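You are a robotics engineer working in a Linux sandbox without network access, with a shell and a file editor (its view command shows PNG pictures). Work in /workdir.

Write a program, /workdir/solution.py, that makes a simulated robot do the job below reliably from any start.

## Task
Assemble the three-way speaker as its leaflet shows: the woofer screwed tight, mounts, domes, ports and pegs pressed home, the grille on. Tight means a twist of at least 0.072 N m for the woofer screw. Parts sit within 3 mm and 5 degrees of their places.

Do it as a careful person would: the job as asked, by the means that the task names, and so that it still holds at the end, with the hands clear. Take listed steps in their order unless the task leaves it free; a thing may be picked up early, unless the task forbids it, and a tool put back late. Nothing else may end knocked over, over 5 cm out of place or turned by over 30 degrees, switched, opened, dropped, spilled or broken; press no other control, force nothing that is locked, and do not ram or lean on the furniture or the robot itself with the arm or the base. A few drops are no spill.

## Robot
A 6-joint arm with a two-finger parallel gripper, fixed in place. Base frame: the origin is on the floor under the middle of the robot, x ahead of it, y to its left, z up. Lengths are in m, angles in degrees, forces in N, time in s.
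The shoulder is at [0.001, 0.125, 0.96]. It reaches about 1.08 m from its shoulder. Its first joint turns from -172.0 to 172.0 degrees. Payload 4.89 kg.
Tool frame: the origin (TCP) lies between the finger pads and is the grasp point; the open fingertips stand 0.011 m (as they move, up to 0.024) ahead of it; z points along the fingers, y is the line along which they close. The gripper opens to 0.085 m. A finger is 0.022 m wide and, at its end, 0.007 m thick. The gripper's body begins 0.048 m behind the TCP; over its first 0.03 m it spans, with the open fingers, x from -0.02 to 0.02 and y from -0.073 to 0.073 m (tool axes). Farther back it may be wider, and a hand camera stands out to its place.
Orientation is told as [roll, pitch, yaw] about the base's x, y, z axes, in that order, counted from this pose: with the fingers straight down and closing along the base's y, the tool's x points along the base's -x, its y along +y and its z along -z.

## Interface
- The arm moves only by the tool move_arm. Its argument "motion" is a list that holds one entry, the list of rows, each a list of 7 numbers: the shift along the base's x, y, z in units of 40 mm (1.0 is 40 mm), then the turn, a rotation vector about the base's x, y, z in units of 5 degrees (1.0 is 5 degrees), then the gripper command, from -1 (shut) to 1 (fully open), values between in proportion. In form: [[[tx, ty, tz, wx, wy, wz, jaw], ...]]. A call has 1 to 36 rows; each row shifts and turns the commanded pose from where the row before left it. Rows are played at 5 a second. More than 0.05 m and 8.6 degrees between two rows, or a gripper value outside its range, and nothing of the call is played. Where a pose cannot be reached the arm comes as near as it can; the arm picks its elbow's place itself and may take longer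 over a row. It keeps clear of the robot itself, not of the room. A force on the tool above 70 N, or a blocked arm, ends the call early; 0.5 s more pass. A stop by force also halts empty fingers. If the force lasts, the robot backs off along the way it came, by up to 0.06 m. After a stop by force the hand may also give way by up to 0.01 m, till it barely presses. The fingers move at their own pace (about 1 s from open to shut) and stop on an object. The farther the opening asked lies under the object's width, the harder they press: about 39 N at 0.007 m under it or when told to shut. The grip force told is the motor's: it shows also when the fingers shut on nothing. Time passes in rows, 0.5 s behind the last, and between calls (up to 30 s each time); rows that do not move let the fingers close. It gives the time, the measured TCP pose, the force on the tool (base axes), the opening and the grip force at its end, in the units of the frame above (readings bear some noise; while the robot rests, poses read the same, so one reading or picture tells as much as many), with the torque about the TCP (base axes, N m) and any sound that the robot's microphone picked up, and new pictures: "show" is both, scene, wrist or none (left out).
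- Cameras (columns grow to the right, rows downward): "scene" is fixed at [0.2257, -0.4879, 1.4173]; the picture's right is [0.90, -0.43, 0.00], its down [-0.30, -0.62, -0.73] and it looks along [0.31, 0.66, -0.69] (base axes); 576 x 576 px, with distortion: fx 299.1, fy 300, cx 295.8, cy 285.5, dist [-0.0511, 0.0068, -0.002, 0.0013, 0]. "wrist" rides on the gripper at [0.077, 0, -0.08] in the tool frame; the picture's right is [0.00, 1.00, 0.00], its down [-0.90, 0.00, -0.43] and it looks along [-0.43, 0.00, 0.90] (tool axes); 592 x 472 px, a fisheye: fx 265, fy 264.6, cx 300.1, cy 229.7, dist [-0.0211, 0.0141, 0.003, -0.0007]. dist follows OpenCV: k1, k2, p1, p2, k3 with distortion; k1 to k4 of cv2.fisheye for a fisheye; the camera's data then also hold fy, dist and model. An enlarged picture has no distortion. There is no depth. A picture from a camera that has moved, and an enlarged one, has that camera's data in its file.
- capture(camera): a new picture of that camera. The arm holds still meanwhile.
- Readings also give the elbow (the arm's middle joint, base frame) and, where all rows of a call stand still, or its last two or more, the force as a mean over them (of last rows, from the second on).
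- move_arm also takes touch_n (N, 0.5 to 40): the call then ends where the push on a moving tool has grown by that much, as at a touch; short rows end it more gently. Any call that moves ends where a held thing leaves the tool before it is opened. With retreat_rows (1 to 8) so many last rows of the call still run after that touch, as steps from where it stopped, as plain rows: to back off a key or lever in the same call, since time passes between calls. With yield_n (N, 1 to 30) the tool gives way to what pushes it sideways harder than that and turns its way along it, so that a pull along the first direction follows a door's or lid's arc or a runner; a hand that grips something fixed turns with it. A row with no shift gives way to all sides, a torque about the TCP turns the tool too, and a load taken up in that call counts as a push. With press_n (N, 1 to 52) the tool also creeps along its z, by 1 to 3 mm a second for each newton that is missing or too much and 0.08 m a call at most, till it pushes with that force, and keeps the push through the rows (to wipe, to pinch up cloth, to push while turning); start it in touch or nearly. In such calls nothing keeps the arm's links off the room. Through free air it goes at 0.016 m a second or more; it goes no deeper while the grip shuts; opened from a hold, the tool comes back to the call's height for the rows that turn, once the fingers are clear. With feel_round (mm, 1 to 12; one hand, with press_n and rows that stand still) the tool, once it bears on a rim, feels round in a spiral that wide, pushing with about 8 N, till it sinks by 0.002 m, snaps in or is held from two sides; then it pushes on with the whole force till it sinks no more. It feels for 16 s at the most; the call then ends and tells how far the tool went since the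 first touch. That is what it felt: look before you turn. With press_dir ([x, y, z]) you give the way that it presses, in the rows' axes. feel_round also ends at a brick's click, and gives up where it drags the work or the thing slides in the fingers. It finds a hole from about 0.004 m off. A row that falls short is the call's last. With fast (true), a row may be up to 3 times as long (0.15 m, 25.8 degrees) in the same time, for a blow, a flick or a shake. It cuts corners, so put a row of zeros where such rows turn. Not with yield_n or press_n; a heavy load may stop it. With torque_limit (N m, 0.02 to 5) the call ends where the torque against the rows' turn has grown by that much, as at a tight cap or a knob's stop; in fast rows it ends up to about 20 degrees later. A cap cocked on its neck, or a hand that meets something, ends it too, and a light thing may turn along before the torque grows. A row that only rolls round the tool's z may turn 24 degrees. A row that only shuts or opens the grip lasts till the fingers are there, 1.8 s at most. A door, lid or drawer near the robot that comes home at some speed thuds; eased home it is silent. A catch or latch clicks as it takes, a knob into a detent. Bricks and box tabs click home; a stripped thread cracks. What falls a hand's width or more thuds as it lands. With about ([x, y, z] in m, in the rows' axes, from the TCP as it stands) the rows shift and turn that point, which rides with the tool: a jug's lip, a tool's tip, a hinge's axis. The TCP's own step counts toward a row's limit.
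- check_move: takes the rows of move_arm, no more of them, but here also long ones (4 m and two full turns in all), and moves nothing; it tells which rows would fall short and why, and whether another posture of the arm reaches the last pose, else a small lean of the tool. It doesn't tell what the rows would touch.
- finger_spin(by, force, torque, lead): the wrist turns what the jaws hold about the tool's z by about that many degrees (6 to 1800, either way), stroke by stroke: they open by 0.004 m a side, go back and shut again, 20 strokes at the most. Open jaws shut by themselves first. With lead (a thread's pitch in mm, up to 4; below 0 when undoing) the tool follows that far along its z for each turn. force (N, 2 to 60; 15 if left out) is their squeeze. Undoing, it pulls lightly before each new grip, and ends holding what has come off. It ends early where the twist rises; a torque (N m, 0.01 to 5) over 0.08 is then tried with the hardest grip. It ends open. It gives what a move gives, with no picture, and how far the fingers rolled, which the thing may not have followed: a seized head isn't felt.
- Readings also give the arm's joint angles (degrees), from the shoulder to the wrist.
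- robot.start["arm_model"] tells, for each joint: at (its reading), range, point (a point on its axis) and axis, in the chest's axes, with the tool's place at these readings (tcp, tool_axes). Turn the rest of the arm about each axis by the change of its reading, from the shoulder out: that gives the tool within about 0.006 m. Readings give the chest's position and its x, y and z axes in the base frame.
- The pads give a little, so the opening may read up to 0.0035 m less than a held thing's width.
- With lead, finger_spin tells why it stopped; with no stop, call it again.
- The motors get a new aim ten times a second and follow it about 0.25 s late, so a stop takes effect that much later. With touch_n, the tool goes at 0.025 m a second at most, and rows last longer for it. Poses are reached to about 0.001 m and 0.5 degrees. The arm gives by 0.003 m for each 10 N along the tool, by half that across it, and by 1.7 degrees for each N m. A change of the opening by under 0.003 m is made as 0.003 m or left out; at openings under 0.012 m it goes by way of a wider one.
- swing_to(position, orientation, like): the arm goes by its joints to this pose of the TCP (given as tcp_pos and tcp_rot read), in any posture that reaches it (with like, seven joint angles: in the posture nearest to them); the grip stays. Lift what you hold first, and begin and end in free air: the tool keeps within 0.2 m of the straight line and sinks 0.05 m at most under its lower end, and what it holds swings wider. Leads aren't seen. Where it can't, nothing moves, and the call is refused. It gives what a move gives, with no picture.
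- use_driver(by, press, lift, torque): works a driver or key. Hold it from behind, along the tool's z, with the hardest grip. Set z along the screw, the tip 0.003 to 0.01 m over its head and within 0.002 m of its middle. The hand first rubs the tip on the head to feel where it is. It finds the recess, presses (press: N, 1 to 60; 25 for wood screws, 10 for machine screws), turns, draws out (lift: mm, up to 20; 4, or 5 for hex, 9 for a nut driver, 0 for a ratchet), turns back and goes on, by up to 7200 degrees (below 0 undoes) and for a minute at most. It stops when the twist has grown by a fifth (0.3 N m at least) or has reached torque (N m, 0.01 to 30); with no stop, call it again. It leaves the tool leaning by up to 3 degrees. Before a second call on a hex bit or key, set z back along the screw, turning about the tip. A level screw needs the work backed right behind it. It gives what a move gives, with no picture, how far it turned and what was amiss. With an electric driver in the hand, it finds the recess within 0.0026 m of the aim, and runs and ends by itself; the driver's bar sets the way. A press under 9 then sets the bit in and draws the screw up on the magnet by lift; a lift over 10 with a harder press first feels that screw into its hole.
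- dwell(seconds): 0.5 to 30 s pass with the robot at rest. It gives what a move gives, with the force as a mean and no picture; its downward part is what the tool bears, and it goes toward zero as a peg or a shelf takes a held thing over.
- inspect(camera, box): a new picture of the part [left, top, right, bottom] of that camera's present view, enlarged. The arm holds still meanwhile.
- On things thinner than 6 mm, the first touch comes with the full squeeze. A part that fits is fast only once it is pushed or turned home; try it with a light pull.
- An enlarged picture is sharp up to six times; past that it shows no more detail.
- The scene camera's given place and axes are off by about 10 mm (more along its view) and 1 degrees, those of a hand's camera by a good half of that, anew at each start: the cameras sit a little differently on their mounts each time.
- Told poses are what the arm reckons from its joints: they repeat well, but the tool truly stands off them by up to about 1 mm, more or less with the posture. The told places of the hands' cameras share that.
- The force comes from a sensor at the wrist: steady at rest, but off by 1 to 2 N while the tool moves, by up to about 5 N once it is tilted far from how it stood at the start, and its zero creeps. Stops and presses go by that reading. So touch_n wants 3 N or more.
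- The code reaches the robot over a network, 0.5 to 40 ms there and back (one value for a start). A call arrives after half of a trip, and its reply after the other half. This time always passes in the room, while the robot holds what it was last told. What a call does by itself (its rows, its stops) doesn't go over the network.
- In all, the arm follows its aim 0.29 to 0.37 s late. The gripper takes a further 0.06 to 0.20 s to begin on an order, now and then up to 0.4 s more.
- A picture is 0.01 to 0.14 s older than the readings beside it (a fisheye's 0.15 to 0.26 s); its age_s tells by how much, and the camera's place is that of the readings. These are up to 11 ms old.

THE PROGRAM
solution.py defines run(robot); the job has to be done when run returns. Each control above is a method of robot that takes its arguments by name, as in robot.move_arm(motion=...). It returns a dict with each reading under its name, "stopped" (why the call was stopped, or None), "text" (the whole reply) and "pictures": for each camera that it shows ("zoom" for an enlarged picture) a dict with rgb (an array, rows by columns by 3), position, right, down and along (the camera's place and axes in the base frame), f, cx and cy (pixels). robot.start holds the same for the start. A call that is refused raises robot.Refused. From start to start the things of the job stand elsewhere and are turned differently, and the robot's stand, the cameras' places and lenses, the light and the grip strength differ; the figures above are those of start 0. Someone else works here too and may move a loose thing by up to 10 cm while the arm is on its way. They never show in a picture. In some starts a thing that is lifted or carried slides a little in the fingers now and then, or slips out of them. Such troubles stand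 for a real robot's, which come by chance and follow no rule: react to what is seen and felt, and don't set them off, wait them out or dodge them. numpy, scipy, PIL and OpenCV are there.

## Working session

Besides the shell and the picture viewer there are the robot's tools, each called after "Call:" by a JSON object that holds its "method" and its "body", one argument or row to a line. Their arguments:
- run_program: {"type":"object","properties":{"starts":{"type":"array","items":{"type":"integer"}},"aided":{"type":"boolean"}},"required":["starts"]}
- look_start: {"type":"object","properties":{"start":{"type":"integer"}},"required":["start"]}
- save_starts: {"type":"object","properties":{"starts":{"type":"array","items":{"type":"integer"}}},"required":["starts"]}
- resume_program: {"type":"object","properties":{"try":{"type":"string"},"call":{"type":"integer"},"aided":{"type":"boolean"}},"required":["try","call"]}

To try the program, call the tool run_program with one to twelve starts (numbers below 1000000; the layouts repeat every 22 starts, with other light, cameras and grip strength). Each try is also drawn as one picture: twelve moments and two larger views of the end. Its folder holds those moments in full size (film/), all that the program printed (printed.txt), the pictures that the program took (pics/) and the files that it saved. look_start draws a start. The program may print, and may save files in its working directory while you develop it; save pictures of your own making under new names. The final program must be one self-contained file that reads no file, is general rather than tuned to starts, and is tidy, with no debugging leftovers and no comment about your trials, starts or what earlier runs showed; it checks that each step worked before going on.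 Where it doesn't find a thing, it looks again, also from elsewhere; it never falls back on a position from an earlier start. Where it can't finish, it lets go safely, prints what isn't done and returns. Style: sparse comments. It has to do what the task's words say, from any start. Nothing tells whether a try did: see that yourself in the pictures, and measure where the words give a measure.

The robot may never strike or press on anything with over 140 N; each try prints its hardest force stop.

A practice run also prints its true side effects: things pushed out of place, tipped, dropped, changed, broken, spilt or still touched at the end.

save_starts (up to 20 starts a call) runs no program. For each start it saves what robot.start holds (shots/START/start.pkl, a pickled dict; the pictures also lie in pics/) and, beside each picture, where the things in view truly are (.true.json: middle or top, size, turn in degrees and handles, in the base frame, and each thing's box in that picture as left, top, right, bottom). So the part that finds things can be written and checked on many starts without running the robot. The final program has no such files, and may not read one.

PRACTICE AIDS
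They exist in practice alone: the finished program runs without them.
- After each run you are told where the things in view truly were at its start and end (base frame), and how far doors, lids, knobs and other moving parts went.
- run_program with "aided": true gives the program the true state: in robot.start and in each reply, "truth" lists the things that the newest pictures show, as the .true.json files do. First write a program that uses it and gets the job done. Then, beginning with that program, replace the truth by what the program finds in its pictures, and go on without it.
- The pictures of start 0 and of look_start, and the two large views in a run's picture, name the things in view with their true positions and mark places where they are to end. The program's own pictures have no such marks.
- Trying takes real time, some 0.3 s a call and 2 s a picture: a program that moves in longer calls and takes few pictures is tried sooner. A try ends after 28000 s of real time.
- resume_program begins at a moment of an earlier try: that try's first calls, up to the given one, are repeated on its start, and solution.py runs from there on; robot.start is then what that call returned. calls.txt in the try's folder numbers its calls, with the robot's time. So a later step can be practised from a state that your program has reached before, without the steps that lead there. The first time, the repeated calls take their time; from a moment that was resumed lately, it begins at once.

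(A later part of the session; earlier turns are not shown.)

```bash
cd /workdir; ls; wc -l src/*; cat tr; cat lg
```

```text
E1.pkl
__pycache__
build.py
collect.py
data
dbg.py
dev.py
e1.py
held.pkl
lg
lib.py
mont.py
o1
o2
old
pics
resume.py
runs
shots
show.py
show_truth.py
solution.py
src
start0
sub.py
t1.py
t10.py
t11.py
t12.py
t13.py
t14.py
t15.py
t16.py
t17.py
t18.py
t19.py
t2.py
t20.py
t21.py
t22.py
t23.py
t24.py
t25.py
t26.py
t27.py
t28.py
t29.py
t3.py
t30.py
t31.py
t32.py
t33.py
t34.py
t35.py
t36.py
t37.py
t38.py
t39.py
t4.py
t40.py
t41.py
t42.py
t43.py
t44.py
t45.py
t46.py
t47.py
t48.py
t49.py
t5.py
t50.py
t51.py
t52.py
t53.py
t54.py
t55.py
t56.py
t57.py
t58.py
t6.py
t7.py
t8.py
t9.py
tr
v
x1.py
      0 src/__pycache__
    135 src/a_base.py
    176 src/b_shapes.py
    233 src/c_vision.py
    102 src/d_kit.py
    117 src/e_arm.py
    316 src/f_bench.py
    338 src/g_plan.py
    164 src/h_drive.py
    556 src/i_job.py
   2137 total
#!/bin/bash
# tr RUN : the steps that had trouble
python3 - "$@" <<'P'
import sys,re
L=open(f'/workdir/runs/{sys.argv[1]}/log.txt').read().split('=====')
for s in L:
    if 'TROUBLE' in s and (len(sys.argv)<3 or sys.argv[2] in s.splitlines()[0]):
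        print('==',s.splitlines()[0])
        for l in s.splitlines()[1:-1]:
            if not re.search("register|stroke|torque_limit|checkpoint|move {'press| feel " + ('' if 'cand' in sys.argv else '|cand'),l): print(re.sub(' +',' ',l[:7]+l[13:]).replace('[ ','[')[:150])
P
#!/bin/bash
# lg RUN from to : compact log
cut -c1-${W:-150} /workdir/runs/$1/log.txt | grep -v "cand\|register\|stroke\|torque_limit\|checkpoint\|left the tool\| move {'touch\|move {'press" | awk -v a=$2 -v b=$3 '$1>=a && $1<=b {$2=""; print}' | sed 's/  */ /g; s/\[ /[/g'wc: src/__pycache__: Is a directory
```

```bash
cd /workdir; cat src/i_job.py
```

```text
# ---------------------------------------------------------------- looking over the bench

class Survey:
    """The first look round, from above everything that can stand on the bench."""
    HEADROOM = 0.285
    # The camera's place (outward, leftward, above the cabinet) and the side of the hand that it is turned to.
    STATIONS = [(-0.06, 0, 0.34, -40), (-0.08, -0.17, 0.32, -100), (-0.1, 0, 0.42, 180), (-0.22, 0, 0.32, 180),
                (-0.08, 0.17, 0.32, 100), (-0.06, 0, 0.34, 40)]

    def __init__(self, arm):
        self.arm, self.base = arm, arm.kinematics.base
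        self.ceiling, self.wides, self.zooms = max(arm.T[2, 3], 1.05), [], []

    def visit(self, target, offset, side):
        arm, inward = self.arm, unit(level(self.base - target))
        for back in np.arange(0, 0.4, 0.02):
            eye = target + offset + back * inward
            tool = pose(axes(target - eye, heading(side - math.pi / 2)), eye) @ inverse(CAMERA_MOUNT)
            start, tool = (shifted(T, UP * max(self.ceiling - lowest_point(T, MAX_OPENING), 0)) for T in (arm.T, tool))
            if arm.kinematics.solve(tool)[1]:
                arm.glide(arm.kinematics.path([arm.T, start, tool]))
                return True
        return False

    def record(self, target, offset, side):
        if self.visit(target, offset, side):
            self.wides.append(self.arm.wide())
            self.zooms.append(self.arm.zoom(target, 0.175))

    def spot_cabinet(self, view):
        self.arm.lens.tint = mat_tint([{"rgb": view.rgb}])
        for guess, quality in cabinet_poses(view)[:3]:
            if quality > 0.4:
                zoom = self.arm.zoom(apply(guess, UP * CABINET.shape.height), 0.2)
                T, quality = max((fit(CABINET.shape, guess @ spun(half_turn), [zoom], on_plane(0.004, 0.02, 0.008))
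                                  for half_turn in (0, math.pi)), key=second)
                if quality > 0.65:
                    return T
        return None

    def find_cabinet(self):
        T, ahead = self.spot_cabinet(self.arm.wide()), azimuth(self.arm.T[:3, 3] - self.base)
        for bearing in ahead + vec(0, 30, -30, 60, -60, 15, -15, 90, -90) * DEGREE:
            way = heading(bearing)
            if T is None and self.visit(self.base + 0.8 * way - 0.2 * UP, 0.5 * UP - 0.28 * way, bearing + math.pi):
                T = self.spot_cabinet(self.arm.wide())
        if T is None:
            raise Trouble("the cabinet was not found")
        return T

    def run(self):
        T = self.find_cabinet()
        self.ceiling = T[2, 3] + self.HEADROOM
        top = apply(T, UP * CABINET.shape.height)
        ahead = azimuth(top - self.base)
        for out, left, up, side in self.STATIONS:
            self.record(top, turn(UP * ahead) @ vec(out, left, up), ahead + side * DEGREE)
        self.arm.lens.tint = mat_tint([{"rgb": view.rgb} for view in self.wides])
        T = calibrate(self.zooms + self.wides, CABINET.shape, T, 0.012)
        bench = Bench(Thing(CABINET, T), self.base, self.wides)
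        for tile in bench.tiles():
            way, far = unit(level(tile - self.base)), norm(level(tile - self.base)) > 0.8
            self.record(tile, UP * 0.43 if far else UP * 0.41 - 0.06 * way, azimuth(way) + (35 if far else 180) * DEGREE)
        views = self.zooms + self.wides
        bench = Bench(Thing(CABINET, calibrate(views, CABINET.shape, T, 0.003)), self.base, self.wides)
        bench.detect([GRILLE, *BLOCKS], views)
        bench.detect(PARTS, views)
        bench.carve(views)
        return bench, views


# ---------------------------------------------------------------- the job

class Job:
    TRIES = 12

    def __init__(self, robot):
        self.arm = Arm(robot)
        self.bench = self.planner = None
        self.held = self.grasp = self.G = None
        self.last_seen, self.cabinet_checked = [], False

    # Getting about and looking

    def cargo(self):
        """The things to leave out of clearance checks, and the points of what is held in the tool's frame."""
        if not self.held:
            return (), None
        skin = self.held.kind.shape.skin
        return [self.held], apply(inverse(self.G), skin[::len(skin) // 300 + 1])

    def travel(self, B, opening=None):
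        arm = self.arm
        opening = arm.opening if opening is None else opening
        arm.grip(min(opening, arm.opening))
        upright = self.G[2, :3] if self.held and self.held.kind.shape.symmetry else None
        arm.glide(self.planner.route(arm.T, B, round(arm.width, 3), *self.cargo(), upright))
        arm.grip(opening)

    def face(self, target, distance, opening=None, unlike=None):
        """Brings the camera to where it has a clear view of the target."""
        width = round(self.arm.width, 3) if opening is None else opening
        self.travel(self.planner.viewpoint(target, distance, self.arm.T, width, *self.cargo(), unlike), opening)

    def survey(self):
        self.bench, views = Survey(self.arm).run()
        self.planner = Planner(self.arm.kinematics, self.bench)
        DEBUG("survey", [(t.kind.name, t.centre) for t in self.bench.things], self.arm.lens.correction[:3, 3])
        self.gauge_height(views)

    def gauge_height(self, views):
        """Touches the cabinet's top, and brings the camera into agreement with the fingertips."""
        arm, bench, opening = self.arm, self.bench, 0.02
        spots = apply(bench.cabinet.T, [(0.015, y, CABINET.shape.height) for y in (0.056, -0.056)])
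        tool = self.planner.bearing(spun(SPINS, spots[:, None]).reshape(-1, 4, 4), opening, arm.T)
        self.travel(shifted(tool, UP * 0.05), opening)
        views = [*views, arm.wide(), arm.zoom(bench.cabinet.centre + UP * 0.038, 0.13)]
        left = arm.lower(shifted(tool, -UP * 0.009), 4, gently=(0.014, 0.0))
        height = lowest_point(arm.T, opening) - CABINET.shape.height
        arm.shift(UP * 0.05)
        if not left or abs(height - bench.top) > 0.007:
            raise Trouble("the cabinet's top was not felt where it was seen")
        T = calibrate(views, CABINET.shape, bench.cabinet.T, 0.003, height)
        DEBUG("height", height - bench.top, arm.lens.correction[:3, 3] * 1000, rotvec_of(arm.lens.correction[:3, :3]) / DEGREE, arm.lens.gain, arm.lens.mount[:3, 3] * 1000)
        for thing in bench.things:
            thing.T, thing.views = shifted(thing.T, UP * (height - bench.top)), []
        bench.cabinet.T, bench.top = T, height

    def look_for(self, kind, places):
        """Looks at one place after the other until a missing part of this kind shows."""
        bench, missing = self.bench, self.bench.missing(kind)
        for place in places:
            target = level(place) + UP * (bench.board_under(place[None])[0] + 0.01)
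            for distance in (0.3, 0.4):
                with suppress(Trouble):
                    self.face(target, distance + 0.1 * (kind is GRILLE), MAX_OPENING)
                    break
            views = [self.arm.zoom(target, 0.15), self.arm.wide()]
            for rest in range(len(kind.rests)):
                bench.detect([kind], views, rest)
                if bench.missing(kind) < missing:
                    bench.unclutter(bench.loose(kind))
                    return True
        return False

    def search(self, kind):
        """Looks for a lost part where it was last seen, and over the whole bench if no other is at hand."""
        bench, places, self.last_seen = self.bench, self.last_seen, []
        self.look_for(kind, places)
        tiles = sorted(bench.tiles(), key=lambda tile: norm(tile - [bench.cabinet.centre, *places][-1]))
        if not bench.loose(kind) and not self.look_for(kind, [*tiles, bench.cabinet.centre]):
            bench.refuted.clear()
            raise Trouble(f"no loose {kind.name} was found", tries=4)

    def forget(self, thing):
        self.bench.things.remove(thing)
        self.last_seen.append(thing.centre)

    def examine(self, thing, earlier=()):
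        """Corrects the pose of a loose thing from where the camera is."""
        radius = thing.kind.shape.radius
        views = [self.arm.wide() if thing.kind is GRILLE else self.arm.zoom(thing.centre, 1.5 * radius + 0.012), *earlier]
        T, quality = self.bench.refit(thing, views, 0.002, min(0.08, 0.004 / radius), afresh=True)
        DEBUG.fit("examine", thing, T, quality, views)
        if quality < (0.24 if thing.kind is SCREW else 0.42):
            self.bench.refuted.append((thing.kind, thing.centre))
            self.forget(thing)
            raise Trouble(f"the {thing.kind.name} is not where it was")
        thing.T = T

    def register(self, views):
        """Corrects the cabinet's pose from close pictures of it and of the woofer in it."""
        bench, before = self.bench, self.bench.cabinet.T
        woofers = [woofer for woofer in bench.seated(WOOFER) if bench.seated(SCREW) or self.held]
        group = Group([(thing.kind.shape, inverse(before) @ thing.T) for thing in [bench.cabinet, *woofers]])
        covers = [thing for thing in bench.things if thing.seat is not None or thing is self.held]
        for slide in (0.001, 0.004):
            T, quality = fit(group, before, views, on_plane(slide, 5 * slide, 0.0007), covers)
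            DEBUG.fit("register", bench.cabinet, T, quality, views, shape=group)
            if quality > 0.55:
                bench.move_cabinet(T)
                return
        if not self.cabinet_checked and (quality < 0.35 or gap(T, before)[0] > 0.0015):
            self.refind_cabinet()
            self.cabinet_checked = gap(bench.cabinet.T, before)[0] < 0.0015
            raise Trouble("the cabinet was not made out")

    def refind_cabinet(self):
        bench = self.bench
        self.arm.shift(UP * 0.04)
        self.face(bench.cabinet.centre + UP * 0.04, 0.34)
        view, before, fits = self.arm.wide(), bench.cabinet.T, []
        seen = sorted(sightings(CABINET, 0, view, lambda spots: np.full(spots.shape[:-1], bench.top)), key=second)
        for T in [before] + [T @ spun(half_turn) for T, _ in seen[-3:] for half_turn in (0, math.pi)]:
            bench.move_cabinet(T)
            covers = [thing for thing in bench.things if thing.seat is not None or thing is self.held]
            fits.append(fit(CABINET.shape, T, [view], on_plane(0.008, 0.05, 0.001), covers))
        T, quality = max(fits, key=second)
        bench.move_cabinet(T if quality > 0.5 else before)

    def regauge(self, views):
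        """Finds how the held thing sits in the fingers."""
        thing, tool = self.held, self.arm.T
        shape, closing = thing.kind.shape, tool[:3, 1]
        thing.T = tool @ inverse(self.G)
        ray, grip = unit(thing.centre - views[0].eye), apply(thing.T, UP * thing.kind.grips[0][0])
        across = unit(np.cross(closing, ray))
        fits = []
        for doubt, (slide, swing) in enumerate(((0.001, 0.008), (0.0015, 0.05), (0.004, 0.22))):
            depth = slide * (0.15 if thing.kind is SCREW else 1)
            twists = freedoms([across * slide, ray * depth, closing * 0.0004], [closing * swing, across * 0.02, ray * 0.02])
            T, quality = fit(shape, thing.T, views, twists, self.bench.neighbours(thing), grip)
            DEBUG.fit("regauge", thing, T, quality, views)
            fits.append((T, quality - 0.06 * doubt))
            if quality > 0.75:
                break
        T, quality = max(fits, key=second)
        if quality < (0.25 if thing.kind is SCREW else 0.4):
            self.park()
            raise Trouble(f"the {thing.kind.name} was not made out in the fingers")
        thing.T, self.G = T, inverse(T) @ tool

    def study(self, kind, seat):
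        """Close pictures of a seat, which correct the poses of the cabinet and of what is held."""
        mouth = apply(self.bench.cabinet.T, seat + UP * kind.travel)
        views = [self.arm.wide() if kind is GRILLE else self.arm.zoom(mouth + UP * 0.01, 0.1)]
        if kind.shape.width < 0.02:
            views.insert(0, self.arm.zoom(mouth + UP * (0.008 + kind.shape.height / 3), 0.025 + kind.shape.height / 2))
        if self.held:
            self.regauge(views)
        self.register(views)
        return views

    def sight(self, thing):
        """Looks at a part in its hole; gives how far it stands above its seat, or None if it is not there."""
        kind, bench = thing.kind, self.bench
        views = self.study(kind, thing.seat)
        cabinet, play = bench.cabinet.T, 0.06 if kind is PEG else np.clip(0.001 / kind.shape.radius, 0.02, 0.03)
        mouth = apply(cabinet, thing.seat + UP * kind.travel)
        twists = on_plane(0.0005, 0.01, 0.003, np.eye(3)[:2] * play)
        upright = cabinet @ pose(axes(UP, cabinet[:3, :3].T @ thing.T[:3, 0]), thing.seat)
        T, quality = thing.T, 0.0
        for guess in [thing.T] + [shifted(upright, UP * rise) for rise in np.arange(0, kind.travel - 0.001, 0.004)]:
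            if quality < 0.68:
                T, quality = max((T, quality), fit(kind.shape, guess, views, twists, bench.neighbours(thing), mouth),
                                 key=second)
        rise, astray = (T - upright)[2, 3], norm(apply(inverse(T), mouth)[:2])
        DEBUG.fit("sight", thing, T, quality, views, "rise", round(rise * 1000, 2), "astray", round(astray * 1000, 2), "tilt", (inverse(cabinet) @ T)[:2, 2] / DEGREE)
        highest = kind.travel - (0.0025 if kind is PEG else 0.0005)
        if quality < (0.3 if kind is SCREW else 0.42) or astray > 0.0025 or rise > highest:
            return None
        thing.T = T
        return rise

    def confirm(self, thing):
        rise = self.sight(thing)
        if rise is None:
            self.face(thing.centre + UP * thing.kind.shape.height / 2, 0.12 + thing.kind.shape.radius, unlike=self.eye)
            rise = self.sight(thing)
        if rise is None:
            self.forget(thing)
            raise Trouble(f"the {thing.kind.name} is not in its place")
        return rise

    @property
    def eye(self):
        return (self.arm.T @ self.arm.lens.mount)[:3, 3]

    # Taking and putting down

    def pick(self, thing, seat, patience):
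        """Takes a thing for this seat; gives the pose in which to put it down on the way, if any."""
        arm, earlier = self.arm, []
        if self.bench.perched(thing):
            self.face(thing.centre, 0.2, unlike=thing.centre + UP)
            earlier = [arm.zoom(thing.centre, 0.05)]
            self.examine(thing)
        for _ in range(3):
            plan, direct = self.planner.course(thing, seat, arm.T, patience)
            if not plan:
                self.dislodge(thing)
                raise Trouble(f"the {thing.kind.name} could not be taken where it was")
            DEBUG("plan", thing.kind.name, "direct", direct, DEBUG.plan(plan))
            (grasp, _, thing.T), before = plan[0], plan[0][2]
            self.grasp = grasp
            self.travel(shifted(before @ grasp.G, HOVER * way_out(before @ grasp.G)), grasp.opening)
            self.examine(thing, earlier)
            shift, angle = gap(before, thing.T)
            if shift < 0.004 and angle < 0.12:
                break
        else:
            raise Trouble(f"the {thing.kind.name} does not lie still")
        tool = thing.T @ grasp.G
        way, air = way_out(tool), lowest_point(tool, grasp.opening) - self.bench.top
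        to_bench = thing.kind is SCREW and air < 0.001
        left = arm.lower(shifted(tool, -UP * 0.0015 * to_bench), 4, way)
        if left > 0.0035:
            arm.shift(way * 0.03)
            raise Trouble(f"the fingers met something over the {thing.kind.name}")
        miss = tool[:3, :3].T @ (arm.T[:3, 3] - tool[:3, 3] if not (to_bench and left) else
                                 level(arm.T[:3, 3] - tool[:3, 3]) - UP * air)
        arm.grip(0.0)
        DEBUG("grip", thing.kind.name, "width", arm.width, "miss", miss * 1000, "left", left * 1000, "air", air * 1000)
        if not direct and 0.003 < arm.width < grasp.width - 0.0036:
            grasp = Grasp(grasp.G, arm.width, grasp.opening, 0)
        if abs(arm.width - grasp.width) > 0.0036:
            arm.grip(grasp.opening)
            arm.shift(way * HOVER)
            raise Trouble(f"the {thing.kind.name} was not gripped")
        self.held, self.grasp, self.G = thing, grasp, grasp.G @ pose(position=miss * (1, 0, 1))
        arm.shift(way * HOVER)
        return None if direct else plan[2]

    def dislodge(self, thing):
        """Looks closer at a thing that the fingers cannot get at, and pushes it clear if that is still so."""
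        arm, eye = self.arm, None
        for _ in range(2):
            self.face(thing.centre, 0.2, unlike=eye)
            self.examine(thing)
            self.bench.trim(arm.zoom(thing.centre, 0.1))
            eye = self.eye
        if not self.planner.picks(thing, arm.T, awkward=True):
            start, end = self.planner.shove(thing, arm.T)
            self.travel(shifted(start, UP * HOVER), 0.0)
            if not arm.lower(start, 4):
                arm.move(straight(start, end, 0.004), touch_n=6)
            arm.shift(UP * HOVER)
            thing.T = shifted(thing.T, (end - start)[:3, 3])
            self.forget(thing)

    def release(self, rise):
        arm, thing = self.arm, self.held
        thing.T, self.held = arm.T @ inverse(self.G), None
        arm.grip(self.grasp.opening)
        arm.shift(way_out(arm.T) * rise)

    def put_down(self, T):
        thing, tool = self.held, T @ self.G
        self.travel(shifted(tool, way_out(tool) * 0.03))
        self.arm.lower(shifted(tool, -UP * 0.002), 4, way_out(tool))
        self.release(0.05)
        thing.T = T

    def park(self):
        thing = self.held
        plan = self.planner.relay(thing, [(Grasp(self.G, self.grasp.width, self.grasp.opening, 0), 0, thing.T)])
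        plan = plan or self.planner.relay(thing, [(self.grasp, 0, thing.T)])
        if not plan:
            raise Trouble(f"there is no place to put the {thing.kind.name} down")
        self.put_down(plan[2])

    def fetch(self, kind, seat):
        """Takes a part so that it can be put into its seat, by way of a better place where need be."""
        self.search(kind)
        thing = self.choose(kind, seat)
        for patience in (0.6, 2.0, 9.0):
            target = self.pick(thing, seat, patience)
            if target is None:
                return
            self.put_down(target)
        raise Trouble(f"the {kind.name} cannot be brought to its place")

    def choose(self, kind, seat):
        """The loose part that is easiest to bring to this seat; those that may roll go first."""
        def rank(thing):
            plan = self.planner.direct(thing, seat, self.arm.T)
            cost = plan[1] if plan else 20 if self.planner.picks(thing, self.arm.T) else 40
            return cost - 200 * (thing.centre[2] - self.bench.top)

        loose = self.bench.loose(kind)
        return min(loose, key=rank) if len(loose) > 1 else loose[0]

    # Fitting

    def insert(self, seat):
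        """Puts the held part into its hole and lets go."""
        arm, bench, thing = self.arm, self.bench, self.held
        kind = thing.kind
        plan = self.planner.transfer(thing, [(self.grasp, 0, thing.T)], *self.planner.seatings(kind, seat))
        if not plan:
            self.park()
            raise Trouble(f"the {kind.name} has to be taken anew")
        goal = inverse(bench.cabinet.T) @ plan[2]
        mouth = seat[2] + kind.travel - goal[2, 3]
        if kind is SCREW:
            holes = apply(inverse(bench.cabinet.T) @ bench.seated(WOOFER)[0].T, Woofer.HOLES)
            goal = shifted(goal, 0.6 * level(min(holes - seat, key=norm)))

        def tool(rise):
            return shifted(bench.cabinet.T @ goal, UP * rise) @ self.G

        def depth():
            return mouth - (arm.T - tool(0))[2, 3]

        for feeling_radius in (3, 4, 5):
            self.travel(tool(mouth + 0.018))
            self.study(kind, seat)
            shift, angle = gap(self.G, self.grasp.G)
            if angle > 0.15 or shift > 0.006:
                self.grasp = Grasp(self.G, self.grasp.width, self.grasp.opening, 0)
                raise Trouble(f"the {kind.name} slid in the fingers")
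            if kind is WOOFER and arm.lower(tool(0.003), 6) == 0:
                self.study(kind, seat)
            beyond = 0.004 if kind is PEG else 0.001 if kind.release == (0.0,) else 0.0
            arm.lower(tool(-beyond), 6, gently=(mouth + beyond + 0.003, mouth - 0.008))
            DEBUG("insert", kind.name, "depth", depth() * 1000, "of", mouth * 1000, "off", (arm.T - tool(0))[:3, 3] * 1000, arm.reply["ft_force"])
            deep_enough = depth() > (kind.entry if kind is PEG else mouth - 0.0015)
            doubt = 0.0 if deep_enough or arm.feel(6 if kind is SCREW else 10, feeling_radius) else 0.005
            DEBUG("felt", depth() * 1000, "off", (arm.T - tool(0))[:3, 3] * 1000, gap(arm.T, tool(0))[1] / DEGREE, doubt) if not deep_enough else None
            if depth() > kind.entry + doubt:
                if kind is PEG:
                    arm.lower(shifted(arm.aim, -UP * 0.014), 12, gently=(0.014, 0.0))
                    DEBUG("driven", depth() * 1000, arm.reply["ft_force"], arm.reply.get("heard"))
                self.release(0.025 + kind.shape.height / 3)
                thing.seat = seat
                return thing
            arm.shift(UP * (depth() + 0.016))
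        self.park()
        raise Trouble(f"the {kind.name} does not go into its hole")

    def press(self, thing):
        """Presses a part home with the fingertips; a peg's pin is gripped first, which sets the peg upright."""
        arm, bench, kind = self.arm, self.bench, thing.kind
        height, opening = kind.straddle
        for force in (15, 30) if kind is GRILLE else (36, 48):
            local = inverse(bench.cabinet.T) @ thing.T
            rise, lean = max(local[2, 3] - thing.seat[2], 0), level(local[:3, 2]) * (kind is PEG)
            frames = bench.cabinet.T @ pose(position=thing.seat + UP * height) @ symmetries(kind.shape)
            askew = 60 * np.abs(symmetries(kind.shape)[:, :3, 0] @ lean)
            goal = inverse(bench.cabinet.T) @ self.planner.bearing(frames, opening, arm.T, [thing], askew)
            self.travel(shifted(bench.cabinet.T @ goal, UP * (rise + kind.shape.height - height + 0.012)), opening)
            self.study(kind, thing.seat)
            arm.lower(shifted(bench.cabinet.T @ goal, UP * (rise + 0.003 * (kind is PEG))), 6, gently=(0.003, 0.0))
            arm.grip(0.0 if kind is PEG else opening)
            snapped = arm.push(force)
            arm.grip(opening)
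            arm.shift(UP * 0.035)
            if snapped:
                thing.T = shifted(thing.T, -UP * rise)
                DEBUG.later_look(self, thing)
                return
            rise = self.confirm(thing)
            if rise < 0.0014 and kind is GRILLE:
                return
        if rise > (0.0024 if kind is GRILLE else 0.0014):
            raise Trouble(f"the {kind.name} does not go home")

    def tighten(self, screw):
        arm, bench, opening = self.arm, self.bench, Ratchet.OPENING
        foot = apply(bench.cabinet.T, screw.seat + UP * SCREW.travel)
        start, sweep = self.planner.stroke(screw, foot, opening)
        self.travel(shifted(start, UP * 0.025), opening)
        self.confirm(screw)
        DEBUG("tighten: sweep", sweep / DEGREE, "lean", angle_between(start[:3, 2], -UP) / DEGREE)
        moved = apply(bench.cabinet.T, screw.seat + UP * SCREW.travel) - foot
        start, foot = shifted(start, moved), foot + moved
        self.travel(shifted(start, UP * 0.025), opening)
        tight = 0 < arm.lower(shifted(start, -UP * 0.005), 4, gently=(0.008, 0.0)) < 0.007
        DEBUG("floor", (arm.T - start)[:3, 3] * 1000, arm.reply["ft_force"])
        tight = tight and Ratchet(arm, shifted(start, UP * (arm.T - start)[2, 3]), foot).tighten(sweep)
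        arm.grip(opening)
        arm.shift(UP * 0.025)
        screw.T = bench.cabinet.T @ pose(position=screw.seat + UP * (0 if tight else 0.002))
        if self.confirm(screw) > 0.001 or not tight:
            raise Trouble("the screw is not tight")

    def align_woofer(self, woofer):
        """Makes sure that the screws can pass through the woofer's frame into their holes."""
        holes = apply(inverse(self.bench.cabinet.T) @ woofer.T, Woofer.HOLES)[:, :2]
        worst = max(norm(holes - vec(*hole) / 1000).min() for hole in SCREW_HOLES)
        DEBUG("woofer holes", worst * 1000)
        if worst > 0.0009:
            woofer.seat = None
            raise Trouble("the woofer's holes are not over the cabinet's")

    # The steps

    def recover(self):
        arm = self.arm
        if self.grasp:
            self.planner.spurned.append(self.grasp)
        if self.held and abs(arm.width - self.grasp.width) > min(0.004, self.grasp.width / 2):
            self.held.T = arm.T @ inverse(self.G)
            self.forget(self.held)
            self.held = None
            arm.grip(self.grasp.opening)

    def persist(self, step, *arguments):
        tries = self.TRIES
        while tries > 0:
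            try:
                return step(*arguments)
            except Trouble as trouble:
                tries -= trouble.tries
                print(f"{trouble}; trying again" if tries > 0 else trouble)
                DEBUG("TROUBLE", trouble)
                self.recover()
        raise Trouble("giving up")

    def place(self, kind, seat):
        """Sees to it that a part stands in this seat's hole; gives that part."""
        thing = next((thing for thing in self.bench.seated(kind) if thing.seat is seat), None)
        if not thing:
            if not self.held:
                self.fetch(kind, seat)
            thing = self.insert(seat)
            thing.T = self.bench.cabinet.T @ pose(position=seat + UP * (0.0045 if kind is SCREW else 0.002)) @ pose(
                axes(UP, self.bench.cabinet.T[:3, :3].T @ thing.T[:3, 0]))
            self.confirm(thing)
            if kind is WOOFER:
                self.align_woofer(thing)
        return thing

    def steps(self):
        """(what it achieves, action, kind, seat) in the leaflet's order."""
        def screw_down(kind, seat):
            self.tighten(self.place(kind, seat))

        def press_home(kind, seat):
            self.press(self.place(kind, seat))

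        stages = [("seated", self.place, WOOFER), ("set in", self.place, SCREW), ("tight", screw_down, SCREW)]
        stages += [("home", press_home, kind) for kind in (*MOUNTS, *DOMES, PORT, PEG, GRILLE)]
        seats = {kind: list(np.array(kind.seats) / 1000) for kind in PARTS}
        return [(f"{kind.name}{f' {k + 1}' if kind.count > 1 else ''} {state}", action, kind, seat)
                for state, action, kind in stages for k, seat in enumerate(seats[kind])]

    def withdraw(self):
        if self.held:
            self.park()
        if self.planner:
            self.face(self.bench.cabinet.centre, 0.4)

    def work(self, steps):
        try:
            if not self.bench:
                self.persist(self.survey)
            while steps:
                DEBUG("=====", steps[0][0])
                self.cabinet_checked, self.grasp, self.planner.spurned = False, None, []
                self.persist(*steps[0][1:])
                steps.pop(0)
                DEBUG.checkpoint(self, steps)
            print("The speaker is assembled.")
        except (Trouble, self.arm.robot.Refused):
            print("Not done:", ", ".join(step[0] for step in steps))
        with suppress(Trouble, self.arm.robot.Refused):
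            self.withdraw()


def run(robot):
    job = Job(robot)
    DEBUG.begin(job)
    job.work(job.steps())
```

```bash
cd /workdir; cat src/f_bench.py
```

```text
# ---------------------------------------------------------------- what is on the bench

def grid(xs, ys, zs):
    return np.stack(np.meshgrid(xs, ys, zs, indexing="ij"), -1)


@cache
def templates(kind, rest):
    """The cell size, the height of the outline, and (yaw, kernel) of a kind seen from above."""
    shape, T = kind.shape, kind.rests[rest]
    lying = abs(T[2, 2]) < 0.7
    cell, margin = np.clip(shape.radius / 12, 0.001, 0.004), max(0.003, 0.1 * min(shape.width, 0.1))
    span = np.arange(-int((shape.radius + margin) / cell), int((shape.radius + margin) / cell) + 1) * cell
    skin, middle = apply(T, shape.skin), apply(T, shape.middle)
    spread = norm(skin[:, :2] - middle[:2])
    height = middle[2] if lying else skin[spread > 0.85 * spread.max(), 2].max()
    period, steps = (2 * math.pi, 20) if lying else (2 * math.pi / max(shape.symmetry, 1), 1)
    if shape.symmetry:
        steps = int(period * shape.radius / 0.018) + 1
    levels = np.linspace(0, 2 * middle[2], 13) if isinstance(shape, Lathe) else [height - 0.001]
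    points, kernels = grid(span, span, levels), []
    for yaw in np.arange(steps) * period / steps:
        distance = shape.distance(apply(inverse(spun(yaw) @ shifted(T, -level(middle))), points)).min(-1)
        inside, around = distance <= 0.0002, (distance > cell / 2) & (distance < margin + cell / 2)
        kernels.append((yaw, (inside / inside.sum() - around / around.sum()).astype(np.float32)))
    return cell, height, kernels


def landing(eye, points, height):
    """Where the lines of sight through these points meet a level plane."""
    return eye + (points - eye) * ((eye[2] - height) / np.maximum(eye[2] - points[..., 2:], 1e-6))


def sightings(kind, rest, view, support, overhang=None):
    """(pose, score) of the places where a picture looks like this kind resting on the support."""
    cell, height, kernels = templates(kind, rest)
    below = view.eye[2] - support(view.eye[None])[0]
    middle = view.eye + view.camera[:3, 2] * below / max(-view.camera[2, 2], 0.4)
    extent = min(400 * view.pixel_size(middle), 0.8)
    span = np.linspace(-extent, extent, 40)
    coarse = grid(middle[0] + span, middle[1] + span, middle[2:]).reshape(-1, 3)
    coarse = coarse[view.sees(coarse)]
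    if not len(coarse):
        return []
    low, high = coarse.min(0) - kind.shape.radius, coarse.max(0) + kind.shape.radius
    spots = grid(np.arange(low[0], high[0], cell), np.arange(low[1], high[1], cell), [0.0])[:, :, 0]
    spots[..., 2] = support(spots)
    image = view.shows(kind.colour, spots + UP * height)
    if image.sum() < 0.3 * (kernels[0][1] > 0).sum():
        return []
    floor = image * overhang(view, spots + UP * height) if overhang else 0 * image
    scores = np.array([cv2.filter2D(image - floor, -1, kernel, borderType=cv2.BORDER_CONSTANT)
                       + (0.55 * cv2.filter2D(floor, -1, np.maximum(kernel, 0)) if floor.any() else 0)
                       for _, kernel in kernels])
    best, which = scores.max(0), scores.argmax(0)
    peaks = np.argwhere((best > 0.3) & (best >= ndimage.maximum_filter(best, len(kernels[0][1]) // 3 | 1)))
    T = shifted(kind.rests[rest], -level(apply(kind.rests[rest], kind.shape.middle)))
    return [(spun(kernels[which[i, j]][0], spots[i, j]) @ T, best[i, j]) for i, j in peaks]


def cabinet_poses(view):
    """(pose, quality) of what may be the cabinet, at whatever height the bench is, best first."""
    seen = [entry for height in np.arange(0.6, 0.9, 0.03)
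            for entry in sightings(CABINET, 0, view, lambda spots: np.full(spots.shape[:-1], height))]
    fits = [fit(CABINET.shape, T @ spun(half_turn), [view], on_plane(0.01, 0.05, 0.02))
            for T, _ in sorted(seen, key=second, reverse=True)[:8] for half_turn in (0, math.pi)]
    return sorted(fits, key=second, reverse=True)


def share_of(material, points, views):
    return float(np.median([view.shows(material, points).sum() / max(view.sees(points).sum(), 1) for view in views]))


def match_colour(thing, views, twists):
    """The pose near the thing's own at which the most of it has its colour in all the pictures."""
    arms, random = thing.skin[::len(thing.skin) // 80 + 1] - thing.centre, np.random.default_rng(0)
    states = np.zeros((1, len(twists)))
    for scatter in (1, 0.5, 0.25, 0.12):
        states = np.repeat(states, 600 // len(states), 0)
        states = states + scatter * random.normal(size=states.shape)
        moves = states @ twists
        points = apply(pose(turn(moves[:, 3:]), thing.centre + moves[:, :3]), arms)
        score = sum(np.where(view.sees(points), view.shows(thing.kind.colour, points), 0.7).mean(1) for view in views)
        states = states[np.argsort(0.004 * dot(states, states) - score)[:15]]
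    return twisted(thing.T, states[0] @ twists, thing.centre)


class Bench:
    """The bench top, the things on it that are recognised, and the space that the others may fill."""
    CELL, SPAN, TALLEST = 0.006, 0.78, 0.33
    ORIGIN = vec(-SPAN, -0.06, 0)

    def __init__(self, cabinet, base, views):
        self.cabinet, self.things, self.base, self.top = cabinet, [cabinet], base, cabinet.T[2, 3]
        span = np.arange(-0.9, 0.9, 0.01)
        spots = grid(cabinet.T[0, 3] + span, cabinet.T[1, 3] + span, [self.top])[:, :, 0]
        votes = sum(view.shows("mat", spots) for view in views)
        labels, _ = ndimage.label(ndimage.binary_opening(votes > 1.5, np.ones((3, 3))))
        mat = spots[labels == np.bincount(labels[labels > 0]).argmax()]
        corners = cv2.boxPoints(cv2.minAreaRect(mat[:, :2].astype(np.float32)))
        along = max(corners[1] - corners[0], corners[2] - corners[1], key=norm)
        back = unit(vec(-along[1], along[0], 0))
        back *= np.sign(back @ (cabinet.centre - base))
        front, rear = np.percentile((mat - cabinet.T[:3, 3]) @ back, [0.1, 99.9])
        self.frame = pose(axes(UP, np.cross(back, UP)), cabinet.T[:3, 3] + back * front)
        self.depth = rear - front
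        size = vec(self.SPAN, self.depth + 0.03, self.TALLEST + 0.06) - self.ORIGIN
        self.filled, self.field = np.zeros(np.ceil(size / self.CELL).astype(int), bool), None
        self.refuted = []

    def centres(self, cells):
        """The places of cells of the clutter's grid, given by their flat indices."""
        return apply(self.frame, self.ORIGIN + self.CELL * np.column_stack(np.unravel_index(cells, self.filled.shape)))

    def move_cabinet(self, T):
        change = T @ inverse(self.cabinet.T)
        for thing in self.things:
            if thing.seat is not None or thing is self.cabinet:
                thing.T = change @ thing.T

    def holds(self, points, margin=0.0):
        local = apply(inverse(self.frame), points)
        return (local[..., 1] > margin) & (local[..., 1] < self.depth - margin) & (np.abs(local[..., 0]) < self.SPAN)

    def overhang(self, view, points):
        """Which of the points are seen against the floor."""
        return apply(inverse(self.frame), landing(view.eye, points, self.top))[..., 1] < 0.003

    def spots(self, pitch, margin=0.0):
        """A grid over the bench top."""
        local = grid(np.arange(-self.SPAN, self.SPAN, pitch), np.arange(margin, self.depth - margin, pitch), [0.0])
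        return apply(self.frame, local.reshape(-1, 3))

    def tiles(self):
        """The middles of patches that together cover the bench round the cabinet, in an order to visit them."""
        spots = self.spots(0.01)
        spots = spots[(norm(spots - self.cabinet.centre) < 0.6) & (norm(level(spots - self.base)) < 1.08)]
        tiles, _ = kmeans2(spots, len(spots) // 500 + 1, 30, minit="++", seed=1)
        bearings = wrap(azimuth(tiles - self.base) - azimuth(self.cabinet.centre - self.base))
        return list(tiles[np.argsort(np.where(norm(level(tiles - self.base)) > 0.8, bearings, 9 - bearings))])

    def seated(self, kind):
        return [thing for thing in self.things if thing.kind is kind and thing.seat is not None]

    def loose(self, kind):
        return [thing for thing in self.things if thing.kind is kind and thing.seat is None]

    def board_under(self, points, skip=None):
        """The height of the bench, or of the board, under these points."""
        heights = np.full(points.shape[:-1], self.top)
        for thing in self.things:
            if isinstance(thing.kind.shape, Board) and thing is not skip:
                x, y, _ = np.moveaxis(np.abs(apply(inverse(thing.T), points)), -1, 0)
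                over = (x < thing.kind.shape.half[0]) & (y < thing.kind.shape.half[1])
                heights[over] = np.maximum(heights[over], thing.T[2, 3] + thing.kind.shape.height)
        return heights

    def look_through(self, view, points, *images):
        """Which points are seen against the bench, which against the bare mat, and the images' values there."""
        mat = cv2.erode((view.colour("mat") > 127).astype(np.uint8), np.ones((2, 2), np.uint8))
        layers = np.dstack([view.clear, mat, *images]).astype(np.float32)
        clear, mat, *values = lookup(layers, np.round(view.project(points))).T
        behind, seen = landing(view.eye, points, self.top), (clear > 0) & (points[:, 2] < view.eye[2])
        told = seen & (apply(inverse(self.frame), behind)[:, 1] > 0.015)
        return told, seen & (mat > 0) & self.holds(behind, -0.02), *values

    def carve(self, views):
        """Keeps as clutter the space through which no picture shows the mat or a recognised thing."""
        filled = np.zeros_like(self.filled)
        filled[..., :round(self.TALLEST / self.CELL)] = True
        balance = np.zeros(filled.shape, np.int8)
        for view in views:
            known = np.zeros(view.clear.shape, np.float32)
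            for thing in sorted(self.things, key=lambda thing: thing.centre[2]):
                if view.sees(thing.skin).any():
                    view.cover(known, thing.skin, float(thing.skin[:, 2].max()))
            known = cv2.dilate(known, np.ones((5, 5), np.uint8))
            for cells in np.array_split(np.flatnonzero(filled), filled.sum() // 100000 + 1):
                points = self.centres(cells)
                told, empty, height = self.look_through(view, points, known)
                balance.flat[cells] += np.where(height > 0, -1 * (points[:, 2] > height), 1).astype(np.int8) * told
                filled.flat[cells] = ~empty
        filled &= balance >= 2
        footprint = ndimage.binary_opening(filled[..., 1:3].all(-1), np.ones((2, 2)))
        labels, _ = ndimage.label(filled & ndimage.binary_dilation(footprint)[..., None])
        self.filled = (labels > 0) & np.isin(labels, labels[footprint, 1])
        self.measure_clutter()

    def trim(self, view):
        """Drops the clutter through which a picture shows the mat."""
        self.filled[self.filled.copy()] = ~self.look_through(view, self.centres(np.flatnonzero(self.filled)))[1]
        self.measure_clutter()

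    def unclutter(self, things):
        """Drops the small heaps of clutter that have turned out to be these things."""
        labels, _ = ndimage.label(self.filled)
        spots = self.centres(np.flatnonzero(self.filled))
        away = np.min([norm(level(spots - thing.centre)) - thing.kind.shape.radius for thing in things], 0)
        self.filled &= np.isin(labels, labels[self.filled][away > 0.03])
        self.measure_clutter()

    def measure_clutter(self):
        """Works out the distance to the clutter, and to the wall behind the bench, for every cell."""
        self.filled[:, int((self.depth - self.ORIGIN[1]) / self.CELL) + 1:] = True
        self.field = ((ndimage.distance_transform_edt(~self.filled) - 0.5) * self.CELL).astype(np.float32)

    def clearance(self, points, radii, skip=(), cap=0.02):
        """For each row of balls, the least gap to the clutter and the things; the bench top is left out."""
        index = (apply(inverse(self.frame), points).reshape(-1, 3) - self.ORIGIN) / self.CELL
        gaps = ndimage.map_coordinates(self.field, index.T, order=1, mode="nearest")
        radii = np.broadcast_to(radii, points.shape[:-1]).ravel()
        gaps = np.minimum(gaps + np.maximum(-index[:, 1], 0) * self.CELL - radii, cap)
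        flat = points.reshape(-1, 3)
        low = np.flatnonzero(flat[:, 2] - radii < self.top + 0.14)
        spots, reach = flat[low].astype(np.float32), (radii[low] + cap).astype(np.float32)
        for thing in self.things:
            if thing not in skip:
                offsets = spots - thing.centre.astype(np.float32)
                near = low[np.einsum("ij,ij->i", offsets, offsets) < (reach + thing.kind.shape.radius) ** 2]
                gaps[near] = np.minimum(gaps[near], thing.distance(flat[near]) - radii[near])
        return gaps.reshape(points.shape[:-1]).min(-1)

    def best_views(self, thing, views, count=3):
        others = [other for other in self.things if other is not thing]
        probes = thing.skin[::max(len(thing.kind.shape.skin) // 24, 1)]
        ranked = []
        for view in views:
            shown = view.sees(probes)
            for other in others if shown.any() else ():
                shown &= other.unhidden(probes + UP * 0.002, view.eye)
            if shown.mean() > 0.4:
                ranked.append((view.pixel_size(thing.centre) / shown.mean() ** 2, len(ranked), view))
        return [view for cost, _, view in sorted(ranked)[:count] if cost < 3 * min(ranked)[0]]

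    def neighbours(self, thing, margin=0.0):
        return [other for other in self.things if other is not thing
                and norm(other.centre - thing.centre) < other.kind.shape.radius + thing.kind.shape.radius + margin]

    def perched(self, thing):
        return thing.lying and self.board_under(thing.skin, thing).max() > self.top + 0.005

    def refit(self, thing, views, slide, spin, afresh=False):
        """Fits a resting thing to the pictures; gives its pose and the share of its outline that was found."""
        shape, starts = thing.kind.shape, [thing.T]
        twists = on_plane(slide, spin if thing.lying or shape.symmetry else 1e-6, 1e-6)
        wider = on_plane(0.15 * shape.radius, 0.15, 1e-6)
        ray, across = unit(views[0].eye - thing.centre), unit(np.cross(UP, thing.T[:3, 2]))
        if self.perched(thing):
            twists = np.vstack([twists, freedoms([ray * 0.0015], [across * 0.08])])
            wider = np.vstack([wider, freedoms([ray * 0.008], [across * 0.25])])
        if afresh and thing.lying:
            starts.append(match_colour(thing, views, wider))
            if self.perched(thing):
                flat = align(thing.T[:3, 2], level(thing.T[:3, 2]) + UP * thing.kind.rests[0][2, 2])
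                low = landing(views[0].eye, thing.centre, self.top + apply(thing.kind.rests[0], shape.middle)[2])
                starts.append(shifted(swivelled(thing.T, flat, thing.centre), low - thing.centre))
            starts += [swivelled(T, turn(math.pi * unit(UP - T[:3, 2] * T[2, 2])), apply(T, shape.middle)) for T in starts]
        T, quality = max((fit(shape, T, views, twists, self.neighbours(thing, 0.06)) for T in starts), key=second)
        sunk = max(self.top - apply(T, shape.skin)[:, 2].min(), 0)
        return shifted(T, ray * sunk / max(ray[2], 0.5)), quality

    def footing(self, thing, views):
        """How much of what surrounds a thing is the mat or a board."""
        around = thing.centre + 1.15 * thing.kind.shape.radius * heading(np.arange(0, 6.28, 0.2))
        on_board = np.mean(self.board_under(around, thing) > self.top + 0.005)
        return max(share_of("mat", around, views), on_board * self.perched(thing))

    def overlaps(self, thing):
        return any((other.distance(thing.skin) < -0.002).mean() > 0.12 or norm(other.centre - thing.centre) < 0.006
                   for other in self.neighbours(thing))

    def in_line(self, thing, view):
        """Whether a picture shows a known thing of the same kind just there."""
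        ray = unit(thing.centre - view.eye)
        return any(norm(np.cross(other.centre - view.eye, ray)) < 0.4 * thing.kind.shape.radius
                   for other in self.things if other.kind is thing.kind)

    def missing(self, kind):
        return kind.count - sum(thing.kind is kind for thing in self.things)

    def matches(self, kind, rest, views):
        """(thing, score) for the likeliest places of a kind in the pictures."""
        small, radius = kind.shape.width < 0.03, kind.shape.radius
        seen = [(T, score, view) for view in views if (view.fisheye is None) == small
                for T, score in sightings(kind, rest, view, self.board_under, self.overhang)]
        least_quality, least_footing = (0.18, 0.55) if kind is SCREW else (0.42, 0.1)
        tried, budget = [centre for other, centre in self.refuted if other is kind], 2 * self.missing(kind) + 5
        for T, score, view in sorted(seen, key=second, reverse=True):
            thing = Thing(kind, T)
            if (any(norm(thing.centre - centre) < 0.7 * radius for centre in tried) or not self.holds(thing.centre, -0.01)
                    or self.footing(thing, [view]) < least_footing or self.overlaps(thing)):
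                continue
            thing.views = [view] + [other for other in self.best_views(thing, views) if other is not view][:2]
            slide, spin = 0.0008 + 0.03 * radius, min(0.1, 0.005 / radius)
            thing.T, quality = self.refit(thing, thing.views, slide, spin)
            if thing.lying and quality > 0.12 and share_of(kind.colour, thing.skin, thing.views) > 0.2:
                thing.T, quality = self.refit(thing, thing.views, slide, spin, afresh=True)
            footing, remote = self.footing(thing, thing.views), max(norm(thing.centre - self.cabinet.centre) - 0.5, 0)
            likeness = share_of(kind.colour, thing.skin, thing.views)
            DEBUG.detail(kind.name, thing.centre, round(score, 2), round(quality, 2), round(footing, 2), round(likeness, 2))
            if quality > least_quality and footing > least_footing and likeness > 0.3 and not self.in_line(thing, view):
                yield thing, score + quality - (1 - footing) * (kind is SCREW) - 2 * remote
            tried.append(thing.centre)
            budget -= 1
            if not budget:
                return

    def detect(self, kinds, views, rest=0):
        """Adds the best matches of these kinds to the things, as far as any are missing."""
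        found = [entry for kind in kinds if self.missing(kind) and rest < len(kind.rests)
                 for entry in self.matches(kind, rest, views)]
        for thing, _ in sorted(found, key=second, reverse=True):
            if self.missing(thing.kind) and not self.overlaps(thing):
                self.things.append(thing)
```

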